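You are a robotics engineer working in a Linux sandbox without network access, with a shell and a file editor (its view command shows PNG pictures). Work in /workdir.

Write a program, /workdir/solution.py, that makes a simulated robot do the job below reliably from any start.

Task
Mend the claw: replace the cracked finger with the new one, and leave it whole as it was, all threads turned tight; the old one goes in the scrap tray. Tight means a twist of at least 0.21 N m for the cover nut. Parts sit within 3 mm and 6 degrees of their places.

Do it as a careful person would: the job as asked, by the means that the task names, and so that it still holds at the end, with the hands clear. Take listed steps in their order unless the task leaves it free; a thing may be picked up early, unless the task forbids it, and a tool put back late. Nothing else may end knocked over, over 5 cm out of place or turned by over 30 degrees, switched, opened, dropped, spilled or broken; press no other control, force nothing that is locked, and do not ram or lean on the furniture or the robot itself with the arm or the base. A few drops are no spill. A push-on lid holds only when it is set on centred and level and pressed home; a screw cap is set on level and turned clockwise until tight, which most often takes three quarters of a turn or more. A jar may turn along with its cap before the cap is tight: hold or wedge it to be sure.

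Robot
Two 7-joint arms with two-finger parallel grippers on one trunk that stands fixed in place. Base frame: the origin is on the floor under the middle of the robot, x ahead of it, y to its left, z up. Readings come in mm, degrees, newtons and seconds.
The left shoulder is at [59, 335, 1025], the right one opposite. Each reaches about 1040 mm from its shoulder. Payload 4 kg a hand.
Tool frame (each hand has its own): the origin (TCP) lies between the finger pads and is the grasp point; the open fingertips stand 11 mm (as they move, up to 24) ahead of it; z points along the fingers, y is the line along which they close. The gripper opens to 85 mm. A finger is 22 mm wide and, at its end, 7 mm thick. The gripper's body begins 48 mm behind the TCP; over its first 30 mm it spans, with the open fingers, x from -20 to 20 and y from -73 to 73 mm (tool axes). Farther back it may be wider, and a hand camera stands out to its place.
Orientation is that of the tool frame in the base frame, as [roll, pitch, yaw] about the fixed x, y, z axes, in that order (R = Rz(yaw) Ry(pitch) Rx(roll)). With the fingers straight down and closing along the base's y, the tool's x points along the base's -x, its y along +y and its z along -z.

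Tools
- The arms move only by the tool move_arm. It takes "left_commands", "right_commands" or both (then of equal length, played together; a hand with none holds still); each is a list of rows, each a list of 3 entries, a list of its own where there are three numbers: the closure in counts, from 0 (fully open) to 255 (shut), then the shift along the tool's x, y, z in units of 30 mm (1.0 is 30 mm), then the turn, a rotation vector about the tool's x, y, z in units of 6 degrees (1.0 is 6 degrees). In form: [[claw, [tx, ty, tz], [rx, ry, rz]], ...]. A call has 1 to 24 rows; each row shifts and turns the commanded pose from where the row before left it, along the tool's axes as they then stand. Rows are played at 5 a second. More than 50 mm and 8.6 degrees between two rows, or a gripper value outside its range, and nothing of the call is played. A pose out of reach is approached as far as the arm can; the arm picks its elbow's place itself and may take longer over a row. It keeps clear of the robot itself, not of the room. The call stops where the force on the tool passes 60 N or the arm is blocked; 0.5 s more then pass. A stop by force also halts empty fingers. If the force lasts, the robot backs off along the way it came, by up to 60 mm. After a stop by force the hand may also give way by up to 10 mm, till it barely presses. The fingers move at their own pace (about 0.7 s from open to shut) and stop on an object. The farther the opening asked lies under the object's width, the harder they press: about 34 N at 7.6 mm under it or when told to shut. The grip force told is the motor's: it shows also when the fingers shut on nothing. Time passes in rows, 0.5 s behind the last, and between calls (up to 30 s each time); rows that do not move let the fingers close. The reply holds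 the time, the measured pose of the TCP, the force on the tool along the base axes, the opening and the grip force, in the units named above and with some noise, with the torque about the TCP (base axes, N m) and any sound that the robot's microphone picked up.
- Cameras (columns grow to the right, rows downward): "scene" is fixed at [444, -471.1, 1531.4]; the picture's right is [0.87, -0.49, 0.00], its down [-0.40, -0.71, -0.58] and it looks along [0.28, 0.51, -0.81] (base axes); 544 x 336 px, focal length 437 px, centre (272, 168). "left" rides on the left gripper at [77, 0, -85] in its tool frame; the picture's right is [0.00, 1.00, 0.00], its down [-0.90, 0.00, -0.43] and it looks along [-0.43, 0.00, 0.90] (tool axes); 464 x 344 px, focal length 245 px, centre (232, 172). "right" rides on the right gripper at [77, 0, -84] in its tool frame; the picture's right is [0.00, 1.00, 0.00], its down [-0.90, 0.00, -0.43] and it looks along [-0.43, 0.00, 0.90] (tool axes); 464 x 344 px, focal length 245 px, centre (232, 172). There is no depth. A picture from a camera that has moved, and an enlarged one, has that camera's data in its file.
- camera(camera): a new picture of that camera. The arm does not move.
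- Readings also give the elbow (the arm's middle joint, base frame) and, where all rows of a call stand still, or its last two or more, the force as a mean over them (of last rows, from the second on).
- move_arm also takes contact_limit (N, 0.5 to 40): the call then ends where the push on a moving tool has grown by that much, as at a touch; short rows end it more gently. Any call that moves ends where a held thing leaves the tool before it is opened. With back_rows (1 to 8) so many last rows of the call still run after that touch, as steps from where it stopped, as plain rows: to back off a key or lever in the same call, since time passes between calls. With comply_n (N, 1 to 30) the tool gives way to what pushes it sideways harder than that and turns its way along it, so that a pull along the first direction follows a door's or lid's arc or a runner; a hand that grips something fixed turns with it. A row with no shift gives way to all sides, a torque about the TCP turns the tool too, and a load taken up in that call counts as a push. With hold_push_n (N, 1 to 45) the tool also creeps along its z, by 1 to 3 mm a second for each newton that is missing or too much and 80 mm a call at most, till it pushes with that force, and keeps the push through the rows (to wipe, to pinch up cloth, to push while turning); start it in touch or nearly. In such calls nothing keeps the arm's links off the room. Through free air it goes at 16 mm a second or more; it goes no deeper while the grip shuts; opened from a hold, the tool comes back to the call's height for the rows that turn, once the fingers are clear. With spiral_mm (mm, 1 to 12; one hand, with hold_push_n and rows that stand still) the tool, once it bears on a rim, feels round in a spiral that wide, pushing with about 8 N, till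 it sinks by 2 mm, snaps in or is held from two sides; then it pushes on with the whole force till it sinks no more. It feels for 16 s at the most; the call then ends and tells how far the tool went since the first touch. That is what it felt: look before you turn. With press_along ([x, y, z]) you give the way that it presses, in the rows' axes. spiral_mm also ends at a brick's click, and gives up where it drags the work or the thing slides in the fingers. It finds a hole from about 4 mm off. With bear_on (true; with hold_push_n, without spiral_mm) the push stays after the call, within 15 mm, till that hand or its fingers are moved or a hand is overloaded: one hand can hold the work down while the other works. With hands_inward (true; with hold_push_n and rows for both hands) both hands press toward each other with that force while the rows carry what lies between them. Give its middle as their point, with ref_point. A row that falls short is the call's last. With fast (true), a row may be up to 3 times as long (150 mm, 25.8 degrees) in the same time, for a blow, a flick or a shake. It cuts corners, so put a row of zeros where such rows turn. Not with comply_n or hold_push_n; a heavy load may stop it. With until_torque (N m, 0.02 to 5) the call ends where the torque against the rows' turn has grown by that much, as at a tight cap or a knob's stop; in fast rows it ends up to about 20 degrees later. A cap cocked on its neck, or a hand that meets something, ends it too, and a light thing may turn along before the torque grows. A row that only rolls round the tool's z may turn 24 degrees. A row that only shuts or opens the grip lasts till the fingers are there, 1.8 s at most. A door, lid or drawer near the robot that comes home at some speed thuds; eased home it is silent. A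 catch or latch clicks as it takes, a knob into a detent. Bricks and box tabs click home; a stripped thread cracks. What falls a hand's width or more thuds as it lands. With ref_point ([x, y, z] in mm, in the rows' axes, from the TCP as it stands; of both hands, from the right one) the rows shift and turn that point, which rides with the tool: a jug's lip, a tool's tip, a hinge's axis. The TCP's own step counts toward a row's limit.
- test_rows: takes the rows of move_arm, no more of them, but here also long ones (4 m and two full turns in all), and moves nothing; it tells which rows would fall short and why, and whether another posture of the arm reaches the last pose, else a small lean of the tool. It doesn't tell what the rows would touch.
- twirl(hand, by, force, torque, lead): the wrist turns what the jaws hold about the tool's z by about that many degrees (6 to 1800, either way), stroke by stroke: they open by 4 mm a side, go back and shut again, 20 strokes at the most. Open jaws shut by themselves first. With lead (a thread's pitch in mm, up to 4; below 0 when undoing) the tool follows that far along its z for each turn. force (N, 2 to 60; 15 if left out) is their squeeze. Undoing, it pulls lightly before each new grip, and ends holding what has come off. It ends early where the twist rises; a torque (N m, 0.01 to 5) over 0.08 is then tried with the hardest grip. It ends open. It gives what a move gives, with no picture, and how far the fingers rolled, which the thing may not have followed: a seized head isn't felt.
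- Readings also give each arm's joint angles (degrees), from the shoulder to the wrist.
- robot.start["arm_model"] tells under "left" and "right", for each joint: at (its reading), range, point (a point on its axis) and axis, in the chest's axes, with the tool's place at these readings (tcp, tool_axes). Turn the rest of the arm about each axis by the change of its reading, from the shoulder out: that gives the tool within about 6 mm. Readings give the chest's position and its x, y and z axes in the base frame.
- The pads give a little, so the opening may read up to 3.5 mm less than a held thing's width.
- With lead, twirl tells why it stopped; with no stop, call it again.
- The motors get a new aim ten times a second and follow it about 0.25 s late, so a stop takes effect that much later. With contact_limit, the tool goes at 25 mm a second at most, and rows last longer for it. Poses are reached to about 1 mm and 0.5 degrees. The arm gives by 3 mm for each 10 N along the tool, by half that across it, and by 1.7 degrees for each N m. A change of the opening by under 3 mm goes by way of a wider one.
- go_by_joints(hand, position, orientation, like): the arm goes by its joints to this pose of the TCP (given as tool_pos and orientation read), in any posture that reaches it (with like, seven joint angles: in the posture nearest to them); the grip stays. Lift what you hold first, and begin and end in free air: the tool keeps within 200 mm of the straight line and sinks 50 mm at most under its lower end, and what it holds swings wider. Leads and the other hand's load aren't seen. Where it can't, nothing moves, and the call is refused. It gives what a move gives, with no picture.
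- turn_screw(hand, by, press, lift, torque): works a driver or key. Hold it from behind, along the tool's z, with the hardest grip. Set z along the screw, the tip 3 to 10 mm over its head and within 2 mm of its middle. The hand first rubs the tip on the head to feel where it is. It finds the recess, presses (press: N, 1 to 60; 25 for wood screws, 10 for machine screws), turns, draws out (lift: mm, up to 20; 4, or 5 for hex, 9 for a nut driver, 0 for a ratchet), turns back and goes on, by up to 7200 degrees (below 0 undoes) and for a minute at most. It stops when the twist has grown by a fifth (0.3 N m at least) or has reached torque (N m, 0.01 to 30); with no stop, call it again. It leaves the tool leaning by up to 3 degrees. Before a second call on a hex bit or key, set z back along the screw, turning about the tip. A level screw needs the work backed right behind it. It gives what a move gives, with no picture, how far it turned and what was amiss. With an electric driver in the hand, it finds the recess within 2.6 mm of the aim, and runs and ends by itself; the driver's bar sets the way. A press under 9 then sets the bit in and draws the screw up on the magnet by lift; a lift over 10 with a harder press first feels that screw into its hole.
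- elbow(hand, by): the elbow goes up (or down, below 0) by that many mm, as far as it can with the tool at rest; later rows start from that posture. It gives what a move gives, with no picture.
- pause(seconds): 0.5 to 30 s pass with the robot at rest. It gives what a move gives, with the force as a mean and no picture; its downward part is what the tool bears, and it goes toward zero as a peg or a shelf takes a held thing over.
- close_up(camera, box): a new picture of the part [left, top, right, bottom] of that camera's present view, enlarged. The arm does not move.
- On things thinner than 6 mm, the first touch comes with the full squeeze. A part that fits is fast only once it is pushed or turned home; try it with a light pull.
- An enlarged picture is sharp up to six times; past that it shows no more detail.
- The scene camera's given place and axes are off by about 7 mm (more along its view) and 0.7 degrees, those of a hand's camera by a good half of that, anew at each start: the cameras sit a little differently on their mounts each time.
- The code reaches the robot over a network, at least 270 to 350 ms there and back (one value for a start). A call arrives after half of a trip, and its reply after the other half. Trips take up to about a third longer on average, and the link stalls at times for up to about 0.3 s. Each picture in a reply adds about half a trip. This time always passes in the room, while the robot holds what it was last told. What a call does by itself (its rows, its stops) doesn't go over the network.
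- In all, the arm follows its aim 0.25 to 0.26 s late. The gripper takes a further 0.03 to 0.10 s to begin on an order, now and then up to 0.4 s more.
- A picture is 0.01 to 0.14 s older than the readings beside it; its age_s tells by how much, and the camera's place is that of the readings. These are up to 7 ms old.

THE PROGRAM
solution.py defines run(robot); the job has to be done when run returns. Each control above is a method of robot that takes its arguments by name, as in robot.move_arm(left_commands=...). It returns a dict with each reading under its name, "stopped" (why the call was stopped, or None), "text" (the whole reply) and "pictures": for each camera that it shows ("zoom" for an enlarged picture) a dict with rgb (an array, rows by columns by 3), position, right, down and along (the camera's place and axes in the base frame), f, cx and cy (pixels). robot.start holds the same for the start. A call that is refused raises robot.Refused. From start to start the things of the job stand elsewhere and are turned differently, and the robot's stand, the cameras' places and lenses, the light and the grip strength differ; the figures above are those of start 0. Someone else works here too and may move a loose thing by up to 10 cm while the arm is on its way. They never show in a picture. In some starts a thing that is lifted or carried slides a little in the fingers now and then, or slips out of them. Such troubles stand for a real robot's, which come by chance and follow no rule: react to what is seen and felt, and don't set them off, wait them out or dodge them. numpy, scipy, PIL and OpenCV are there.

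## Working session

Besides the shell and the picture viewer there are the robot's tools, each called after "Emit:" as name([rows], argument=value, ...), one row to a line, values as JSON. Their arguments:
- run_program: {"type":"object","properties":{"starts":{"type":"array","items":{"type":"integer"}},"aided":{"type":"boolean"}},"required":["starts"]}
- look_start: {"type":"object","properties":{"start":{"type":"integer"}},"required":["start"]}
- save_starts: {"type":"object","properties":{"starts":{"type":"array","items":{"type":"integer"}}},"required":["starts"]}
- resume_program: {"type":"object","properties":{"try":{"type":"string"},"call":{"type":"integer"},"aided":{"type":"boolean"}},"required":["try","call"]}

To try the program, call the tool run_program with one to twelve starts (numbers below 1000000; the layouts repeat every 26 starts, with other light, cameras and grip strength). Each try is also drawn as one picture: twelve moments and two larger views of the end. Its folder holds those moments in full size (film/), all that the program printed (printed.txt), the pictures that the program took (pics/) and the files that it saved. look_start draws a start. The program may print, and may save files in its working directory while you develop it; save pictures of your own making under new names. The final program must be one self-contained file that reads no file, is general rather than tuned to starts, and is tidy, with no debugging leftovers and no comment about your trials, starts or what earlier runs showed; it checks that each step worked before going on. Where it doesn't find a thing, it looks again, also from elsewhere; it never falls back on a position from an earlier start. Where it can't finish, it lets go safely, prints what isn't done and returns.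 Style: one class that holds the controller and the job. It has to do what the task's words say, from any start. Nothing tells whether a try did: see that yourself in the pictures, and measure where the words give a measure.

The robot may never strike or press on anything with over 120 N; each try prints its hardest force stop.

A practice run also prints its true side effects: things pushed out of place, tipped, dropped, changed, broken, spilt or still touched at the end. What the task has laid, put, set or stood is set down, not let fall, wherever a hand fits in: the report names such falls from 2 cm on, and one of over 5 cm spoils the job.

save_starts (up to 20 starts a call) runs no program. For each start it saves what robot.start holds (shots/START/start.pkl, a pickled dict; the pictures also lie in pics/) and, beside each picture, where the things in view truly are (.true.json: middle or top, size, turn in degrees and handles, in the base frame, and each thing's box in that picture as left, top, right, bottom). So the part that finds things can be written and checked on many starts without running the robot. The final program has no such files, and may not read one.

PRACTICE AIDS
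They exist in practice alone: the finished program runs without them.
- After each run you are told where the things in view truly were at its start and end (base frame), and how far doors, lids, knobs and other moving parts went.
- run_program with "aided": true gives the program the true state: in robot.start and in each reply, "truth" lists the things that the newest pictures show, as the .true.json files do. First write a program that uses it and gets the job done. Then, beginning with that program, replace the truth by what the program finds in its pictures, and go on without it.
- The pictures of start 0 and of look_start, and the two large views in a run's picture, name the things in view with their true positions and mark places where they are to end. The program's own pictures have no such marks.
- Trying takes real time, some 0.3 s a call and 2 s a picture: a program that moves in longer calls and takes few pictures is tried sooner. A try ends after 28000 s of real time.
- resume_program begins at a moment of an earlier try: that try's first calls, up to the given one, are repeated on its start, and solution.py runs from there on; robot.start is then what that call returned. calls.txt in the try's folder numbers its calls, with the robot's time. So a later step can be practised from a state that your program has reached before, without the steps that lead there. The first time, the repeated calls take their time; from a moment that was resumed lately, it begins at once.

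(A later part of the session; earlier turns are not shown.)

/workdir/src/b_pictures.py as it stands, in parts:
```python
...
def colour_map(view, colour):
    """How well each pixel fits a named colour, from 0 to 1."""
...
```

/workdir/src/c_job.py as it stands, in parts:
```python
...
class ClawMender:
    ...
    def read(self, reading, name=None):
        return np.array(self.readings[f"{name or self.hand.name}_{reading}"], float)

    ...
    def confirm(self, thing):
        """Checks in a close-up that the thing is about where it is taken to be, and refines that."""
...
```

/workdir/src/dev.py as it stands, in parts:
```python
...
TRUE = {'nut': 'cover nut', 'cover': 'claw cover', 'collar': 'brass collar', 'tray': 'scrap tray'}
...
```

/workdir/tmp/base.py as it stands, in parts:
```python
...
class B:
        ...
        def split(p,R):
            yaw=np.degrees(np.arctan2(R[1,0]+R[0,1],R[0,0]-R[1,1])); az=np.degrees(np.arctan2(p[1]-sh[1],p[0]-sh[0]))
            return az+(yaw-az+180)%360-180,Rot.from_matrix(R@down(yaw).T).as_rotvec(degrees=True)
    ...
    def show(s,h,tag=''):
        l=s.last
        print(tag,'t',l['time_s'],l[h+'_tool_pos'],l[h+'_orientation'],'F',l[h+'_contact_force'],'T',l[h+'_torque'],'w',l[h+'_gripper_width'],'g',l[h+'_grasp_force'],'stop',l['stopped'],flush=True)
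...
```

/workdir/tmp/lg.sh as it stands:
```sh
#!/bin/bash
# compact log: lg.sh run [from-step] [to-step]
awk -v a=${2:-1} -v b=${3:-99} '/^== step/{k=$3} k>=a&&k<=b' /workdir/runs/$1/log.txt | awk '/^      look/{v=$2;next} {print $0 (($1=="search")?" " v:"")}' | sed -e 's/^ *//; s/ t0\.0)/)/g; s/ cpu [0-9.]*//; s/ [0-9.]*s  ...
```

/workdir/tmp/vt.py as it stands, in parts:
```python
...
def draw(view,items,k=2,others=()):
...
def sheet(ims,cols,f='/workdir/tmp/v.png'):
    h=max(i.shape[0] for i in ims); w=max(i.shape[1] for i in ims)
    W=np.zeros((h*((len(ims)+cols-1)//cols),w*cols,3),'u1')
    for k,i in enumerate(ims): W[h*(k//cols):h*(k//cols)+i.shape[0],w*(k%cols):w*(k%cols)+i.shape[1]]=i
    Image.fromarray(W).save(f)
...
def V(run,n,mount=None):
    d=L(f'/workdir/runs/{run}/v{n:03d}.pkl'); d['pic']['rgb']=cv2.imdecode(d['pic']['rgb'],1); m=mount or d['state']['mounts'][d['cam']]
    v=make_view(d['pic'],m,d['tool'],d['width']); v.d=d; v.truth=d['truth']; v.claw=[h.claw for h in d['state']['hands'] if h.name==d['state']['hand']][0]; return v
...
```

Emit:
run_program(starts=[1,3,22,7], aided=true)

```text
start 1: the program ran to its end; ended at 473 s after 215 calls; force stops 1, the hardest at 64 N; side effects: pressed on flush door leaf with the arm or base; picture: runs/015_start1/film.png
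truly, at the start (base frame, mm): blue finger middle [587.0, 364.0, 772.0], turned -45.0 degrees; new finger middle [465.0, 427.0, 748.0], turned -53.0 degrees; claw cover middle [614.0, 416.0, 807.0], turned -45.0 degrees; cover nut middle [584.0, 465.0, 809.0], turned -45.0 degrees; cover nut middle [663.0, 386.0, 809.0], turned -45.0 degrees; cracked finger middle [563.0, 390.0, 772.0], turned -45.0 degrees; scrap top [783.0, 274.0, 744.0], turned -45.0 degrees; leaflet middle [674.0, 608.0, 873.0], turned -42.0 degrees
truly, at the end (base frame, mm): blue finger middle [583.0, 369.0, 772.0], turned -53.0 degrees; new finger middle [465.0, 427.0, 748.0], turned -53.0 degrees; brass collar middle [591.0, 422.0, 788.0], turned -38.0 degrees; brass collar middle [619.0, 394.0, 788.0], turned -53.0 degrees; claw cover middle [630.0, 430.0, 801.0], turned -27.0 degrees; cover nut middle [482.0, 557.0, 748.0], turned -44.0 degrees; cover nut middle [362.0, 560.0, 751.0], turned 149.0 degrees; cracked finger middle [567.0, 387.0, 772.0], turned -38.0 degrees; scrap top [783.0, 274.0, 744.0], turned -45.0 degrees; door lever middle [12.0, 609.0, 1021.0], turned to -0.0 degrees (shut 0.0, open 40.0); leaflet middle [674.0, 608.0, 873.0], turned -42.0 degrees
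truly, parts that move: door lever turns from 0 (shut) to 40 (open) degrees: -0 at the start, -0 to -0 on the way, -0 at the end

start 3: the program ran to its end; ended at 1478 s after 659 calls; force stops 0; side effects: none; picture: runs/015_start3/film.png
truly, at the start (base frame, mm): blue finger middle [622.0, -58.0, 772.0], turned -90.0 degrees; new finger middle [646.0, 91.0, 748.0], turned -47.0 degrees; brass collar middle [666.0, -20.0, 788.0], turned -90.0 degrees; brass collar middle [666.0, -60.0, 788.0], turned -90.0 degrees; claw cover middle [679.0, -40.0, 807.0], turned -90.0 degrees; cover nut middle [692.0, 16.0, 809.0], turned -90.0 degrees; cover nut middle [692.0, -96.0, 809.0], turned -90.0 degrees; cracked finger middle [624.0, -23.0, 772.0], turned -90.0 degrees; scrap top [698.0, -260.0, 744.0], turned -90.0 degrees; scrap tray middle [698.0, -260.0, 752.0], turned -90.0 degrees; purple t-shirt middle [662.0, -504.0, 764.0], its own corners (two of the hem, then the upper outer ends) [[594.0, -515.0, 741.0], [619.0, -512.0, 742.0], [695.0, -549.0, 741.0], [587.0, -395.0, 741.0]], the middle of its top edge [708.0, -454.0, 742.0], 20% lying open
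truly, at the end (base frame, mm): pinion middle [701.0, -20.0, 772.0], turned -80.0 degrees; blue finger middle [622.0, -60.0, 772.0], turned -88.0 degrees; new finger middle [579.0, 205.0, 753.0], turned 128.0 degrees; brass collar middle [627.0, 199.0, 748.0], turned -103.0 degrees; brass collar middle [666.0, -60.0, 788.0], turned -88.0 degrees; claw cover middle [553.0, 51.0, 750.0], turned 86.0 degrees; cover nut middle [575.0, 137.0, 748.0], turned -26.0 degrees; cover nut middle [576.0, -130.0, 748.0], turned 4.0 degrees; cracked finger middle [695.0, -259.0, 752.0], turned -90.0 degrees; scrap top [698.0, -260.0, 744.0], turned -90.0 degrees; door middle [100.0, 522.0, 999.0], turned to 0.0 degrees (shut 0.0, open 100.0); scrap tray middle [698.0, -260.0, 752.0], turned -90.0 degrees
truly, parts that move: door turns from 0 (shut) to 100 (open) degrees: 0 at the start, 0 to 0 on the way, 0 at the end

start 22: the program ran to its end; ended at 1649 s after 687 calls; force stops 0; side effects: none; picture: runs/015_start22/film.png
truly, at the start (base frame, mm): blue finger middle [399.0, -551.0, 772.0], turned -135.0 degrees; new finger middle [614.0, -467.0, 748.0], turned -20.0 degrees; brass collar middle [428.0, -584.0, 788.0], turned -135.0 degrees; claw cover middle [452.0, -579.0, 807.0], turned -135.0 degrees; cover nut middle [501.0, -549.0, 809.0], turned -135.0 degrees; cover nut middle [421.0, -628.0, 809.0], turned -135.0 degrees; cracked finger middle [425.0, -528.0, 772.0], turned -135.0 degrees; scrap top [386.0, -692.0, 744.0], turned 44.0 degrees; door lever middle [644.0, 24.0, 1021.0], turned to -0.0 degrees (shut 0.0, open 40.0); door middle [440.0, 228.0, 999.0], turned to 0.0 degrees (shut 0.0, open 100.0); scrap tray middle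 [386.0, -692.0, 752.0], turned 44.0 degrees
truly, at the end (base frame, mm): pinion middle [481.0, -581.0, 772.0], turned -119.0 degrees; blue finger middle [398.0, -552.0, 772.0], turned -133.0 degrees; new finger middle [614.0, -467.0, 748.0], turned -20.0 degrees; brass collar middle [442.0, -427.0, 748.0], turned 15.0 degrees; brass collar middle [428.0, -584.0, 788.0], turned -135.0 degrees; claw cover middle [598.0, -319.0, 750.0], turned -166.0 degrees; cover nut middle [527.0, -443.0, 748.0], turned -147.0 degrees; cover nut middle [499.0, -385.0, 748.0], turned -114.0 degrees; cracked finger middle [407.0, -614.0, 781.0], turned -177.0 degrees; scrap top [386.0, -692.0, 744.0], turned 44.0 degrees; door middle [440.0, 228.0, 999.0], turned to 0.0 degrees (shut 0.0, open 100.0); door lever middle [644.0, 24.0, 1021.0], turned to -0.0 degrees (shut 0.0, open 40.0); scrap tray middle [386.0, -692.0, 752.0], turned 44.0 degrees
truly, parts that move: door lever turns from 0 (shut) to 40 (open) degrees: -0 at the start, -0 to -0 on the way, -0 at the end; door turns from 0 (shut) to 100 (open) degrees: 0 at the start, 0 to 0 on the way, 0 at the end

start 7: the program ran to its end; ended at 1222 s after 495 calls; force stops 0; side effects: none; picture: runs/015_start7/film.png
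truly, at the start (base frame, mm): pinion middle [701.0, -20.0, 772.0], turned -75.0 degrees; blue finger middle [622.0, -58.0, 772.0], turned -90.0 degrees; new finger middle [677.0, 114.0, 748.0], turned 26.0 degrees; brass collar middle [666.0, -20.0, 788.0], turned -90.0 degrees; brass collar middle [666.0, -60.0, 788.0], turned -90.0 degrees; claw cover middle [679.0, -40.0, 807.0], turned -90.0 degrees; cover nut middle [692.0, 16.0, 809.0], turned -90.0 degrees; cover nut middle [692.0, -96.0, 809.0], turned -90.0 degrees; cracked finger middle [624.0, -23.0, 772.0], turned -90.0 degrees; scrap top [698.0, -260.0, 744.0], turned -90.0 degrees; door lever middle [389.0, 522.0, 1021.0], turned to -0.0 degrees (shut 0.0, open 40.0); scrap tray middle [698.0, -260.0, 752.0], turned -90.0 degrees; purple t-shirt middle [662.0, -504.0, 764.0], its own corners (two of the hem, then the upper outer ends) [[594.0, -515.0, 741.0], [619.0, -512.0, 742.0], [695.0, -549.0, 741.0], [587.0, -395.0, 741.0]], the middle of its top edge [708.0, -454.0, 742.0], 20% lying open
truly, at the end (base frame, mm): pinion middle [701.0, -20.0, 772.0], turned -75.0 degrees; blue finger middle [622.0, -58.0, 772.0], turned -90.0 degrees; new finger middle [677.0, 114.0, 748.0], turned 26.0 degrees; brass collar middle [578.0, 169.0, 748.0], turned -17.0 degrees; brass collar middle [666.0, -60.0, 788.0], turned -95.0 degrees; claw cover middle [670.0, -154.0, 750.0], turned -180.0 degrees; cover nut middle [586.0, 90.0, 748.0], turned 95.0 degrees; cover nut middle [553.0, -150.0, 751.0], turned -130.0 degrees; cracked finger middle [620.0, -123.0, 750.0], turned 96.0 degrees; scrap top [698.0, -260.0, 744.0], turned -90.0 degrees; door lever middle [389.0, 522.0, 1021.0], turned to -0.0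 degrees (shut 0.0, open 40.0); scrap tray middle [698.0, -260.0, 752.0], turned -90.0 degrees; door middle [100.0, 522.0, 999.0], turned to 0.0 degrees (shut 0.0, open 100.0)
truly, parts that move: door lever turns from 0 (shut) to 40 (open) degrees: -0 at the start, -0 to -0 on the way, -0 at the end; door turns from 0 (shut) to 100 (open) degrees: 0 at the start, 0 to 0 on the way, 0 at the end
```

```bash
cd /workdir; tmp/lg.sh 015_start1 2 | grep -v "^[A-Z_]* 1 " | cut -c1-170
```

```text
== step 2 t 58.7
comes_off l t149 -> 0.0
comes_off l t166 -> 1.0
choose_place l nut t166 -> (10.0 170.0 28.7 y67.2 t180.0)
INJECTED DROP nut (13.1 155.2 87.9 y-96.3 t0.1)
Setback: the nut slipped out of the fingers.
NUT 2 (-28.4 22.8 2.7 y-94.1 t50.1) 0.29 v018
NUT 2 (-37.0 17.3 0.0 y-94.1) 0.02 v018
examine l nut t185 -> 0.0 (10.6 169.4 87.3 y-103.8 t0.3) w 85.0 TRUE off [ -1.2 -1.7 -87. ] y 10 t 0
NUT 2 (9.0 170.7 -0.8 y-87.6 t3.8) 0.79 v020
NUT 2 (8.5 170.3 0.0 y-87.6) 0.76 v020
examine l nut t194 -> 1.0 (8.5 170.3 0.0 y-87.6) w 85.0 TRUE off [ 0.8 -0.8 0.3] y 10 t 0
choose_grip l nut t194 -> (8.5 170.3 28.0 y-15.4 t180.0)
confirm l nut t198 -> 1.0 (9.0 170.4 0.0 y-87.6) w 85.0 TRUE off [ 0.6 -1.3 0.3] y 10 t 0
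choose_grip l nut t198 -> (9.0 170.4 28.0 y-15.4 t180.0)
confirm l nut t207 -> 1.0 (9.0 171.4 0.0 y-87.6) w 26.2 TRUE off [ 0.2 -1. 0.3] y 9 t 0
pick l nut t209 -> 1.0 (9.0 171.3 9.7 y-87.6 t0.1) w 26.2 TRUE off [ 0.1 -0.9 0.6] y 8 t 0
choose_place l nut t209 -> (20.0 190.0 28.9 y-22.8 t179.8)
set_down l nut t220 (20.0 192.1 0.0 y-94.8) w 37.1 TRUE off [ 0.3 -0.4 0.3] y 1 t 0
== step 3 t 220.5
comes_off l t312 -> 0.0
comes_off l t329 -> 1.0
choose_place l nut t329 -> (-90.0 -90.0 28.0 y52.2 t179.8)
INJECTED DROP nut (-12.0 -67.1 87.5 y-66.2 t0.4)
Setback: the nut slipped out of the fingers.
NUT 2 (-22.6 -454.6 15.4 y-178.4 t76.3) 0.14 v025
NUT 2 (-37.9 -459.5 0.0 y-178.4) 0.06 v025
examine l nut t348 -> 0.0 (-63.3 -83.5 87.8 y-95.2 t0.1) w 84.4 TRUE off [ -7.4 7.5 -82.5] y 61 t 90
NUT 2 (-59.2 -65.2 12.8 y52.1 t91.2) 0.64 v027
NUT 2 (-63.5 -72.3 0.0 y52.1) 0.32 v027
examine l nut t357 -> 1.0 (-59.2 -65.2 12.8 y52.1 t91.2) w 84.4 TRUE off [ 0.6 -0.6 0.6] y 61 t 90
choose_grip l nut t357 -> (-67.7 -79.9 29.8 y-119.9 t155.0)
confirm l nut t363 -> 1.0 (-59.1 -65.2 12.9 y52.1 t91.2) w 84.4 TRUE off [ 0.5 -0.6 0.5] y 61 t 90
choose_grip l nut t363 -> (-67.6 -80.0 29.9 y-119.9 t155.0)
pick l nut t373 -> 0.0 (-58.5 -65.1 23.8 y52.1 t91.2) w 26.1 TRUE off [ 0.2 -1.1 0.6] y 61 t 90
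choose_place l nut t373 -> (-40.0 250.0 20.7 y-52.8 t125.0)
INJECTED DROP nut (-58.7 -64.8 81.8 y52.1 t91.2)
! heard: thud
Setback: the nut slipped out of the fingers.
NUT 2 (-127.5 115.2 3.8 y95.7 t71.9) 0.34 v031
NUT 2 (-133.0 125.4 0.0 y95.7) 0.11 v031
examine l nut t394 -> 1.0 (-127.5 115.2 3.8 y95.7 t71.9) w 84.7 TRUE off [ 53.7 152.6 2. ] y 1 t 0
choose_grip l nut t394 -> (-125.1 131.6 23.8 y81.8 t155.0)
confirm l nut t399 -> 0.0 (-127.5 115.2 3.8 y95.7 t71.9) w 84.7 TRUE off [ 53.7 152.6 2. ] y 1 t 0
Setback: the nut is not where it was.
NUT 2 (35.5 -121.8 13.0 y68.6 t91.1) 0.63 v035
NUT 2 (31.0 -128.9 0.0 y68.6) 0.27 v035
examine l nut t410 -> 1.0 (35.5 -121.8 13.0 y68.6 t91.1) w 84.7 TRUE off [ 1. -1.2 0.5] y 59 t 90
choose_grip l nut t410 -> (26.6 -136.2 30.0 y-121.8 t155.0)
confirm l nut t414 -> 1.0 (35.7 -121.9 13.2 y68.6 t91.1) w 84.7 TRUE off [ 0.9 -1.2 0.2] y 59 t 90
choose_grip l nut t414 -> (26.7 -136.3 30.2 y-121.8 t155.0)
pick l nut t423 -> 0.0 (36.4 -120.8 23.1 y68.7 t91.1) w 26.0 TRUE off [ 0.1 -0.5 0.3] y 59 t 90
choose_place l nut t423 -> (-30.0 270.0 22.1 y-37.8 t125.0)
! stops so far: 1, the hardest at 64 N
! the force on the tool passed its limit at 64 N (the readings are from after the stop)
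Setback: a move was the force on the tool passed its limit at 64 N (the readings are from after the stop)
! stops so far: 1, the hardest at 64 N
choose_place l nut t434 -> (-40.0 250.0 22.1 y-52.8 t125.0)
! stops so far: 1, the hardest at 64 N
! the left upper arm leant on something, up to 98 N
! hardest press of base, trunk or arm so far: 97 N
! stops so far: 2, the hardest at 64 N
! the arm was blocked (upper arm on something outside)
Setback: the place for the nut is not free.
! hardest press of base, trunk or arm so far: 97 N
! stops so far: 2, the hardest at 64 N
choose_place l nut t444 -> (20.0 320.0 22.1 y-37.8 t125.0)
! hardest press of base, trunk or arm so far: 97 N
! stops so far: 2, the hardest at 64 N
! the left upper arm leant on something, up to 68 N
! hardest press of base, trunk or arm so far: 97 N
! stops so far: 3, the hardest at 64 N
! the arm was blocked (upper arm on something outside)
Setback: the place for the nut is not free.
! hardest press of base, trunk or arm so far: 97 N
! stops so far: 3, the hardest at 64 N
choose_place l nut t451 -> (-50.0 320.0 22.1 y-37.8 t125.0)
! the left upper arm leant on something, up to 86 N
! hardest press of base, trunk or arm so far: 97 N
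! stops so far: 4, the hardest at 64 N
! the arm was blocked (upper arm on something outside)
Setback: a move was the arm was blocked (upper arm on something outside)
choose_place l nut t455 -> (-50.0 320.0 22.1 y-37.8 t125.0)
! the left upper arm leant on something, up to 78 N
! hardest press of base, trunk or arm so far: 97 N
! stops so far: 5, the hardest at 64 N
! the arm was blocked (upper arm on something outside)
Setback: a move was the arm was blocked (upper arm on something outside)
choose_place l nut t458 -> (-50.0 320.0 22.1 y-37.8 t125.0)
! the left upper arm leant on something, up to 73 N
! hardest press of base, trunk or arm so far: 97 N
! stops so far: 6, the hardest at 64 N
! the arm was blocked (upper arm on something outside)
Setback: a move was the arm was blocked (upper arm on something outside)
== step 4 t 460.8
choose_place l nut t461 -> (-50.0 320.0 22.1 y-37.8 t125.0)
! the left upper arm leant on something, up to 74 N
! hardest press of base, trunk or arm so far: 97 N
! stops so far: 7, the hardest at 64 N
! the arm was blocked (upper arm on something outside)
Setback: a move was the arm was blocked (upper arm on something outside)
choose_place l nut t464 -> (-50.0 320.0 22.1 y-37.8 t125.0)
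! the left upper arm leant on something, up to 69 N
! heard: thud
! hardest press of base, trunk or arm so far: 97 N
! stops so far: 8, the hardest at 64 N
! the arm was blocked (upper arm on something outside)
Setback: the nut slipped out of the fingers.
! hardest press of base, trunk or arm so far: 97 N
! stops so far: 8, the hardest at 64 N
== step 5 t 468.2
! hardest press of base, trunk or arm so far: 97 N
! stops so far: 8, the hardest at 64 N
Not done: take the second nut off; take the cover off; take the collar off; put the cracked finger in the tray; fit the new finger; put the collar back; put the cover bac
```

View /workdir/runs/015_start1/film.png

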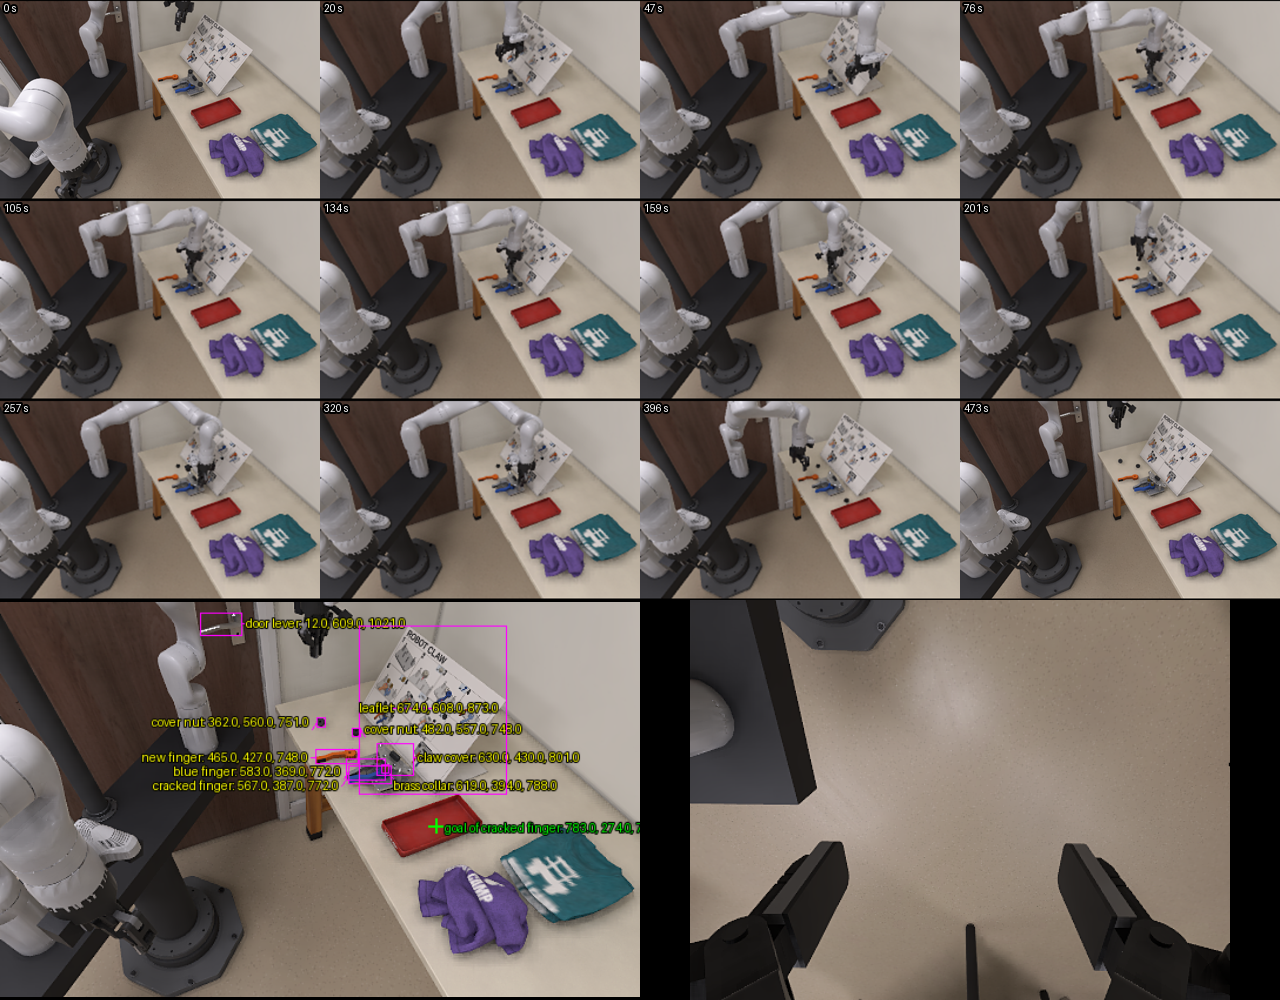

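```bash
cd /workdir && cat > tmp/lg2.sh <<'E'
#!/bin/bash
/workdir/tmp/lg.sh "$@" | grep -v "^[A-Z_]* 1 \|comes_off\|stops so far\|hardest press\|^confirm.*-> 1.0" | sed -E 's/([0-9])\.[0-9]([^0-9])/\1\2/g; s/ w 8[45]//; s/TRUE off //; s/cracked finger/old/; s/new finger/new/; s/ out of the fingers//' | awk '/^[A-Z_]+ 2 /{s=s" "$(NF-1); v=$NF; next} /^examine/{print $0, "S" s, v; s=""; next} /^choose_grip/{g=$0; next} {if(g!=""){print g; g=""}; print}' | grep -v "slipped" | cut -c1-150
E
chmod +x tmp/lg2.sh; tmp/lg2.sh 015_start3 2
```

```text
== step 2 t 92.2
choose_place l nut t206 -> (-90 190 27 y103 t180)
INJECTED DROP nut (25 56 87 y-45 t0)
examine l nut t224 -> 1 (-12 96 0 y7) [0 0 0] y 52 t 0 S 0.74 0.73 v025
choose_grip l nut t227 -> (-12 96 28 y-75 t180)
pick l nut t237 -> 1 (-14 98 10 y7 t0) w 27 [0 0 0] y 52 t 0
choose_place l nut t237 -> (-90 180 27 y-61 t179)
set_down l nut t249 (-90 179 0 y20) w 38 [0 0 0] y 65 t 0
== step 3 t 248.7
choose_place r nut t360 -> (-110 -100 27 y160 t180)
INJECTED DROP nut (2 -62 87 y-47 t0)
examine r nut t378 -> 1 (-57 -81 0 y-83) [-1 -0 0] y 30 t 0 S 0.77 0.75 v030
choose_grip r nut t382 -> (-57 -81 28 y29 t180)
pick r nut t392 -> 1 (-57 -82 10 y-83) w 28 [-0 -0 0] y 30 t 1
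choose_place r nut t392 -> (-90 -90 27 y55 t179)
INJECTED DROP nut (-65 -83 86 y-77)
examine r nut t411 -> 1 (-83 -87 0 y-69) [-1 -0 0] y 53 t 0 S 0.81 0.77 v035
choose_grip r nut t415 -> (-83 -87 28 y14 t180)
pick r nut t425 -> 1 (-85 -86 9 y-69 t0) w 27 [-1. -0 -0] y 53 t 1
choose_place r nut t425 -> (-90 -90 29 y55 t179)
set_down r nut t437 (-90 -88 0 y-28) w 38 [-0 -0 0] y 94 t 0
== step 4 t 437.4
choose_grip r cover t439 -> (21 -0 88 y89 t180)
pick r cover t448 -> 1 (2 -0 80 y0 t0) w 12 [-1 -0 0] y 0 t 0
choose_place r cover t448 -> (-120 100 33 y-94 t180)
INJECTED DROP cover (-76 91 88 y-152 t0)
examine l cover t473 -> 1 (-94 82 0 y173) [0 0. 0. ] y 174 t 0 S 0.59 0.57 v042
choose_grip r cover t482 -> (-115 84 32 y83 t180)
pick r cover t492 -> 1 (-92 82 9 y174) w 12 [-0 -0 0] y 174 t 0
choose_place r cover t492 -> (-120 90 34 y85 t179)
set_down r cover t503 (-98 89 0 y176) w 22 [-0 0 0. ] y 176 t 0
== step 5 t 502.9
choose_grip l collar t510 -> (-0 19 68 y-90 t180)
pick l collar t520 -> 1 (-1 20 65 y-0 t0) w 17 [ 0 -0 -0] y 4 t 0
choose_place l collar t520 -> (-40 240 28 y-91 t179)
INJECTED DROP collar (-26 167 86 y-1 t0)
examine l collar t537 -> 1 (-37 223 0 y97) [0 0 0] y 4 t 0 S 0.66 0.66 v049
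choose_grip l collar t541 -> (-37 223 28 y-15 t180)
pick l collar t551 -> 1 (-37 223 9 y97) w 18 [ 0 -0 -0] y 4 t 0
choose_place l collar t551 -> (-40 240 29 y-31 t179)
set_down l collar t562 (-38 240 0 y80) w 28 [ 0 -0 0] y -13 t 0
== step 6 t 562.2
choose_grip r old t568 -> (-50 23 51 y7 t180)
pick r old t578 -> 1 (-0 21 64 y4) w 14 [-0 -0 -0] y 5 t 0
INJECTED DROP old (59 -168 87 y1 t0)
examine r old t601 -> 0 (73 -215 86 y0 t0) [ 15 -11 -82] y 4 t 0 S 0.09 0.04 v056
examine r old t610 -> 1 (88 -224 3 y3 t0) [-0 0. 0] y 4 t 0 S 0.48 0.35 v058
choose_grip r old t615 -> (38 -221 31 y6 t180)
pick r old t625 -> 1 (88 -225 15 y4 t0) w 14 [-2. 0 0] y 5 t 0
set_down r old t637 (70 -216 4 y-0) w 25 [-1 -0 0] y 0 t 0
== step 7 t 638.6
swing_of r blue finger t642 -> -2 (0 -20 24 y-2) [-0 -0 0] y -2 t 0
choose_grip r blue finger t642 -> (-50 -24 51 y-5 t180)
swing_of r blue finger t654 -> 2 (0 -20 24 y2) [-1 -1 0] y 2 t 0
choose_grip l new t661 -> (-32 132 27 y46 t180)
pick l new t671 -> 1 (9 162 11 y44 t0) w 14 [-0 0 0] y 45 t 0
INJECTED DROP new (8 116 88 y29 t0)
examine l new t688 -> 1 (-85 140 5 y101 t11) [ 0 -0 -0] y 102 t 12 S 0.49 0.32 v069
choose_grip l new t696 -> (-75 91 31 y105 t168)
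pick l new t706 -> 0 (-85 142 14 y102 t12) w 14 [ 1 0 -0] y 101 t 12
choose_place l new t706 -> (-90 290 28 y88 t177)
INJECTED DROP new (-84 239 88 y93 t6)
examine l new t723 -> 0 (-85 337 88 y85 t0) [ -0 -50 -82] y -142 t 90 S 0.21 0.13 v073
examine l new t737 -> 0 (-85 337 88 y85 t0) [ -0 -50 -82] y -142 t 90 S 0.20 0.10 v076
examine l new t756 -> 0 (-85 337 88 y85 t0) [ -0 -50 -82] y -142 t 90 S 0.19 0.09 v080
examine l new t778 -> 0 (-85 337 88 y85 t0) [ -0 -50 -82] y -142 t 90 S 0.17 0.09 v084
examine l new t798 -> 0 (-85 337 88 y85 t0) [ -0 -50 -82] y -142 t 90 S 0.27 0.14 v087
examine l new t812 -> 0 (-85 337 88 y85 t0) [ -0 -50 -82] y -142 t 90 S 0.22 0.11 v090
Setback: the new was not found.
examine l new t835 -> 0 (-85 337 88 y85 t0) [ -0 -50 -82] y -142 t 90 S 0.20 0.09 v094
examine l new t848 -> 0 (-85 337 88 y85 t0) [ -0 -50 -82] y -142 t 90 S 0.21 0.08 v097
examine l new t864 -> 0 (-85 337 88 y85 t0) [ -0 -50 -82] y -142 t 90 S 0.16 0.10 v100
examine l new t879 -> 0 (-85 337 88 y85 t0) [ -0 -50 -82] y -142 t 90 S 0.23 0.11 v103
examine l new t898 -> 0 (-85 337 88 y85 t0) [ -0 -50 -82] y -142 t 90 S 0.28 0.12 v106
Setback: the new was not found.
examine l new t944 -> 0 (-85 337 88 y85 t0) [ -0 -50 -82] y -142 t 90 S 0.17 0.08 v113
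examine l new t957 -> 0 (-85 337 88 y85 t0) [ -0 -50 -82] y -142 t 90 S 0.21 0.08 v116
examine l new t972 -> 0 (-85 337 88 y85 t0) [ -0 -50 -82] y -142 t 90 S 0.20 0.13 v119
examine l new t986 -> 0 (-85 337 88 y85 t0) [ -0 -50 -82] y -142 t 90 S 0.16 0.10 v122
examine l new t1010 -> 0 (-85 337 88 y85 t0) [ -0 -50 -82] y -142 t 90 S 0.19 0.09 v126
examine l new t1030 -> 0 (-85 337 88 y85 t0) [ -0 -50 -82] y -142 t 90 S 0.26 0.13 v129
examine l new t1044 -> 0 (-85 337 88 y85 t0) [ -0 -50 -82] y -142 t 90 S 0.25 0.14 v132
Setback: the new was not found.
examine l new t1065 -> 0 (-85 337 88 y85 t0) [ -0 -50 -82] y -142 t 90 S 0.22 0.08 v136
examine l new t1078 -> 0 (-85 337 88 y85 t0) [ -0 -50 -82] y -142 t 90 S 0.22 0.12 v139
examine l new t1094 -> 0 (-85 337 88 y85 t0) [ -0 -50 -82] y -142 t 90 S 0.19 0.09 v142
examine l new t1109 -> 0 (-85 337 88 y85 t0) [ -0 -50 -82] y -142 t 90 S 0.20 0.10 v145
examine l new t1128 -> 1 (-103 282 30 y125 t54) [ -4. -0 -11] y -142 t 90 S 0.34 0.14 v148
choose_grip l new t1128 -> (-91 235 32 y108 t156)
confirm l new t1136 -> 0 (-103 282 30 y125 t54) [ -4. -0 -11] y -142 t 90
Setback: the new is not where it was.
examine l new t1147 -> 0 (-103 282 30 y125 t54) [ -4. -0 -11] y -142 t 90 S 0.24 0.10 v152
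examine l new t1160 -> 0 (-103 282 30 y125 t54) [ -4. -0 -11] y -142 t 90 S 0.23 0.12 v155
examine l new t1179 -> 0 (-103 282 30 y125 t54) [ -4. -0 -11] y -142 t 90 S 0.33 0.11 v159
examine l new t1203 -> 0 (-103 282 30 y125 t54) [ -4. -0 -11] y -142 t 90 S 0.15 0.08 v163
examine l new t1224 -> 0 (-103 282 30 y125 t54) [ -4. -0 -11] y -142 t 90 S 0.13 0.12 v166
examine l new t1238 -> 0 (-103 282 30 y125 t54) [ -4. -0 -11] y -142 t 90 S 0.21 0.11 v169
Setback: the new was not found.
examine l new t1261 -> 0 (-103 282 30 y125 t54) [ -4. -0 -11] y -142 t 90 S 0.22 0.08 v173
examine l new t1274 -> 0 (-103 282 30 y125 t54) [ -4. -0 -11] y -142 t 90 S 0.16 0.11 v176
examine l new t1290 -> 0 (-103 282 30 y125 t54) [ -4. -0 -11] y -142 t 90 S 0.21 0.12 v179
examine l new t1304 -> 0 (-103 282 30 y125 t54) [ -4. -0 -11] y -142 t 90 S 0.15 0.11 v182
examine l new t1323 -> 0 (-103 282 30 y125 t54) [ -4. -0 -11] y -142 t 90 S 0.24 0.10 v185
examine l new t1353 -> 0 (-103 282 30 y125 t54) [ -4. -0 -11] y -142 t 90 S 0.20 0.11 v190
Setback: the new was not found.
examine l new t1376 -> 0 (-103 282 30 y125 t54) [ -4. -0 -11] y -142 t 90 S 0.19 0.12 v194
examine l new t1389 -> 0 (-103 282 30 y125 t54) [ -4. -0 -11] y -142 t 90 S 0.25 0.13 v197
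examine l new t1408 -> 0 (-103 282 30 y125 t54) [ -4. -0 -11] y -142 t 90 S 0.16 0.12 v201
examine l new t1432 -> 0 (-103 282 30 y125 t54) [ -4. -0 -11] y -142 t 90 S 0.17 0.13 v205
examine l new t1452 -> 0 (-103 282 30 y125 t54) [ -4. -0 -11] y -142 t 90 S 0.17 0.10 v208
examine l new t1466 -> 0 (-103 282 30 y125 t54) [ -4. -0 -11] y -142 t 90 S 0.24 0.14 v211
Setback: the new was not found.
== step 8 t 1475.0
== step 9 t 1475.0
Not done: fit the new; put the collar back; put the cover back; tighten the second nut; tighten the first nut; check the new finger; check the blue fi
```

```bash
cd /workdir && for r in 22 7; do echo "### $r"; tmp/lg2.sh 015_start$r 2 | grep -v "^choose_place\|^choose_grip.*t180)\|^pick.*-> 1\|^set_down" | awk '/^examine.*-> 0/{n++; if(n>3) next} !/^examine.*-> 0|not found/{n=0} {print}' | uniq | head -70; done
```

```text
### 22
== step 2 t 59.5
INJECTED DROP nut (19 67 86 y-51 t0)
! heard: thud
examine r nut t186 -> 1 (-10 100 0 y134) [ 0 -1 0] y 20 t 0 S 0.73 0.70 v018
INJECTED DROP nut (-12 98 87 y134)
! heard: thud
examine r nut t220 -> 1 (-25 125 0 y83) [ 0 -1 0] y 12 t 0 S 0.74 0.72 v023
== step 3 t 246.7
INJECTED DROP nut (-58 50 87 y-54 t0)
examine r nut t368 -> 1 (-86 85 0 y80) [ 0 -1 0] y 37 t 0 S 0.78 0.73 v028
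Setback: the fingers missed the nut.
examine r nut t395 -> 1 (-71 169 0 y-63) [ 0 -1 0] y 37 t 0 S 0.74 0.72 v032
== step 4 t 420.9
INJECTED DROP cover (-49 153 86 y7 t0)
examine r cover t452 -> 1 (-67 206 4 y9 t11) [ 0 -1 1] y 8 t 13 S 0.54 0.28 v039
choose_grip r cover t458 -> (-51 209 38 y99 t168)
pick r cover t468 -> 0 (-65 204 12 y9 t14) w 11 [-0 0 2] y 8 t 13
== step 5 t 480.9
INJECTED DROP collar (-86 78 88 y36 t0)
examine r collar t510 -> 1 (-88 58 0 y149) [ 0 -1. 0] y -179 t 180 S 0.75 0.74 v045
== step 6 t 538.0
INJECTED DROP old (26 -22 86 y-2 t0)
examine r old t572 -> 0 (75 -103 87 y-1) [ 15. 52 -54] y -42 t 91 S 0.27 0.07 v052
examine r old t581 -> 0 (75 -103 87 y-1) [ 15. 52 -54] y -42 t 91 S 0.17 0.09 v054
examine r old t611 -> 0 (75 -103 87 y-1) [ 15. 52 -54] y -42 t 91 S 0.17 0.08 v059
Setback: the old was not found.
examine r old t954 -> 1 (41 -52 0 y-97) [-59 -7 33] y -42 t 91 S 0.40 0.43 v124
confirm r old t961 -> 0 (41 -52 0 y-97) [-59 -7 33] y -42 t 91
Setback: the old is not where it was.
examine r old t973 -> 0 (41 -52 0 y-97) [-59 -7 33] y -42 t 91 S 0.11 0.08 v128
examine r old t1000 -> 0 (41 -52 0 y-97) [-59 -7 33] y -42 t 91 S 0.33 0.11 v132
examine r old t1018 -> 0 (41 -52 0 y-97) [-59 -7 33] y -42 t 91 S 0.25 0.08 v135
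Setback: the old was not found.
examine r old t1423 -> 1 (138 -420 23 y85 t66) [198 372 14] y -42 t 91 S 0.35 0.14 v212
choose_grip r old t1423 -> (116 -468 35 y86 t156)
confirm r old t1431 -> 0 (138 -420 23 y85 t66) [198 372 14] y -42 t 91
Setback: the old is not where it was.
examine r old t1442 -> 0 (138 -420 23 y85 t66) [198 372 14] y -42 t 91 S 0.17 0.09 v216
examine r old t1457 -> 0 (138 -420 23 y85 t66) [198 372 14] y -42 t 91 S 0.25 0.11 v219
examine r old t1466 -> 0 (138 -420 23 y85 t66) [198 372 14] y -42 t 91 S 0.16 0.08 v221
Setback: the old was not found.
examine r old t1641 -> 1 (41 -49 0 y-95) [-60 -10 33] y -42 t 91 S 0.25 0.34 v254
confirm r old t1646 -> 0 (41 -49 0 y-95) [-60 -10 33] y -42 t 91
Setback: the old is not where it was.
== step 7 t 1645.7
== step 8 t 1645.7
Not done: put the old in the tray; fit the new; put the collar back; put the cover back; tighten the second nut; tighten the first nut; check the new 
### 7
== step 2 t 93.6
INJECTED DROP nut (27 55 87 y-44 t0)
examine l nut t224 -> 1 (-3 115 0 y-105) [-0 -0 0] y -174 t 0 S 0.68 0.68 v025
== step 3 t 252.1
INJECTED DROP nut (-31 -72 87 y-106 t0)
! heard: thud
examine r nut t381 -> 1 (-51 -80 0 y90) [1. 0 0] y -32 t 0 S 0.76 0.73 v030
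== step 4 t 406.8
INJECTED DROP cover (-1 -66 87 y-70 t0)
examine r cover t438 -> 1 (2 -99 0 y-92) [ 1 0 -0] y -93 t 0 S 0.66 0.66 v037
== step 5 t 463.4
== step 6 t 491.2
INJECTED DROP old (7 -3 86 y-1 t0)
examine l old t531 -> 0 (37 -97 86 y-0 t0) [-40 23 -83. ] y 164 t 172 S 0.13 0.08 v046
examine r old t550 -> 0 (37 -97 86 y-0 t0) [-38 24 -83] y 164 t 172 S 0.24 0.19 v049
examine r old t558 -> 0 (37 -97 86 y-0 t0) [-38 24 -83] y 164 t 172 S 0.21 0.11 v051
examine r old t625 -> 1 (-4 -88 23 y-15 t176) [ 0 -0 -1] y 164 t 172 S 0.49 0.21 v062
choose_grip r old t631 -> (-66 -88 33 y161 t145)
Setback: the old is stuck.
examine r old t660 -> 0 (-5 -91 27 y-14 t159) [ 1 -4 -9. ] y 176 t 170 S 0.22 0.11 v066
examine r old t671 -> 0 (-5 -91 27 y-14 t159) [ 1 -4 -9. ] y 176 t 170 S 0.19 0.16 v068
examine r old t694 -> 0 (-5 -91 27 y-14 t159) [ 1 -4 -9. ] y 176 t 170 S 0.20 0.16 v072
examine r old t823 -> 1 (-3 -84 22 y-3 t176) [ 1 -0 -1] y 176 t 170 S 0.43 0.20 v092
choose_grip r old t829 -> (-63 -91 33 y173 t152)
Setback: the old is stuck.
examine r old t856 -> 0 (-2 -87 28 y-3 t169) [-0 -2 -7] y -174 t 168 S 0.21 0.12 v096
examine r old t874 -> 0 (-2 -87 28 y-3 t169) [-0 -2 -7] y -174 t 168 S 0.20 0.10 v099
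examine r old t883 -> 0 (-2 -87 28 y-3 t169) [-0 -2 -7] y -174 t 168 S 0.23 0.18 v101
Setback: the old was not found.
examine r old t1124 -> 1 (-3 -79 23 y6 t175) [ 1 -2 -2] y -174 t 168 S 0.40 0.16 v141
Setback: the old is stuck.
examine l old t1156 -> 0 (-4 -78 22 y6 t176) [-1 -2 -2] y -174 t 168 S 0.21 0.17 v145
examine r old t1176 -> 0 (-4 -78 22 y6 t176) [ 0 -1 -2] y -174 t 168 S 0.19 0.10 v148
examine r old t1186 -> 0 (-4 -78 22 y6 t176) [ 0 -1 -2] y -174 t 168 S 0.22 0.16 v150
examine r old t1213 -> 1 (440 144 1 y73 t46) [-481 -189 -12] y -174 t 168 S 0.40 0.06 v155
Setback: the old lies out of reach.
== step 7 t 1220.2
== step 8 t 1220.2
Not done: put the old in the tray; fit the new; put the collar back; put the cover back; tighten the second nut; tighten the first nut; check the new 
```

```bash
cd /workdir && cat > tmp/show.py <<'E'
exec(open('/workdir/tmp/vt.py').read())
ims=[]
for a in sys.argv[2:]:
    r,ns=a.split(':')
    for n in ns.split(','): ims.append(draw(V(r,int(n)),[],1))
sheet(ims,int(sys.argv[1]))
E
python tmp/show.py 3 015_start3:69,72,73
```

```text
(no output)
```

View /workdir/tmp/v.png

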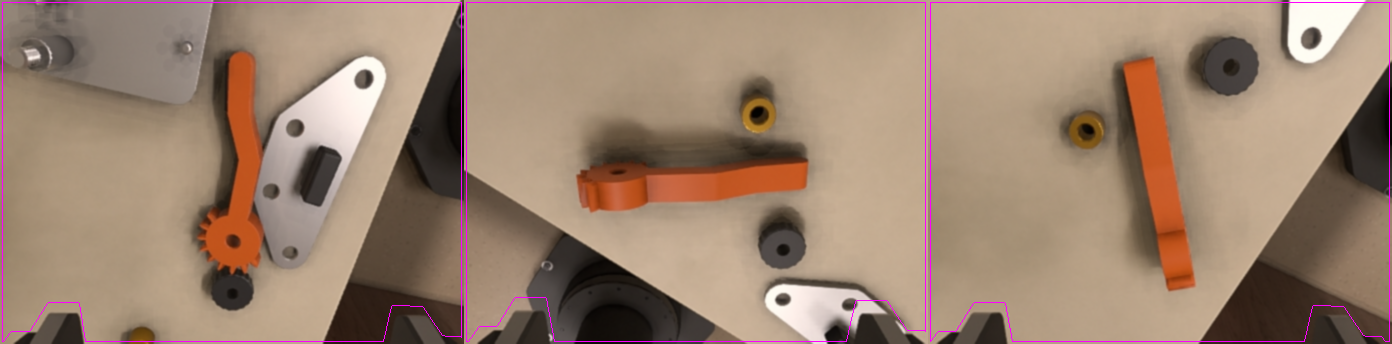

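```bash
cd /workdir
cat > tmp/t9.py <<'E'
exec(open('/workdir/tmp/vt.py').read())
ims=[];ms=[]
for r,n in (('015_start22',50),('015_start22',51),('015_start22',52),('015_start7',62)):
    v=V(r,n); ims.append(draw(v,[],1)); ms.append(np.dstack([colour_map(v,'grey')*255]*3).astype('u1'))
sheet(ims+ms,4)
E
python tmp/t9.py
```

```text
(no output)
```

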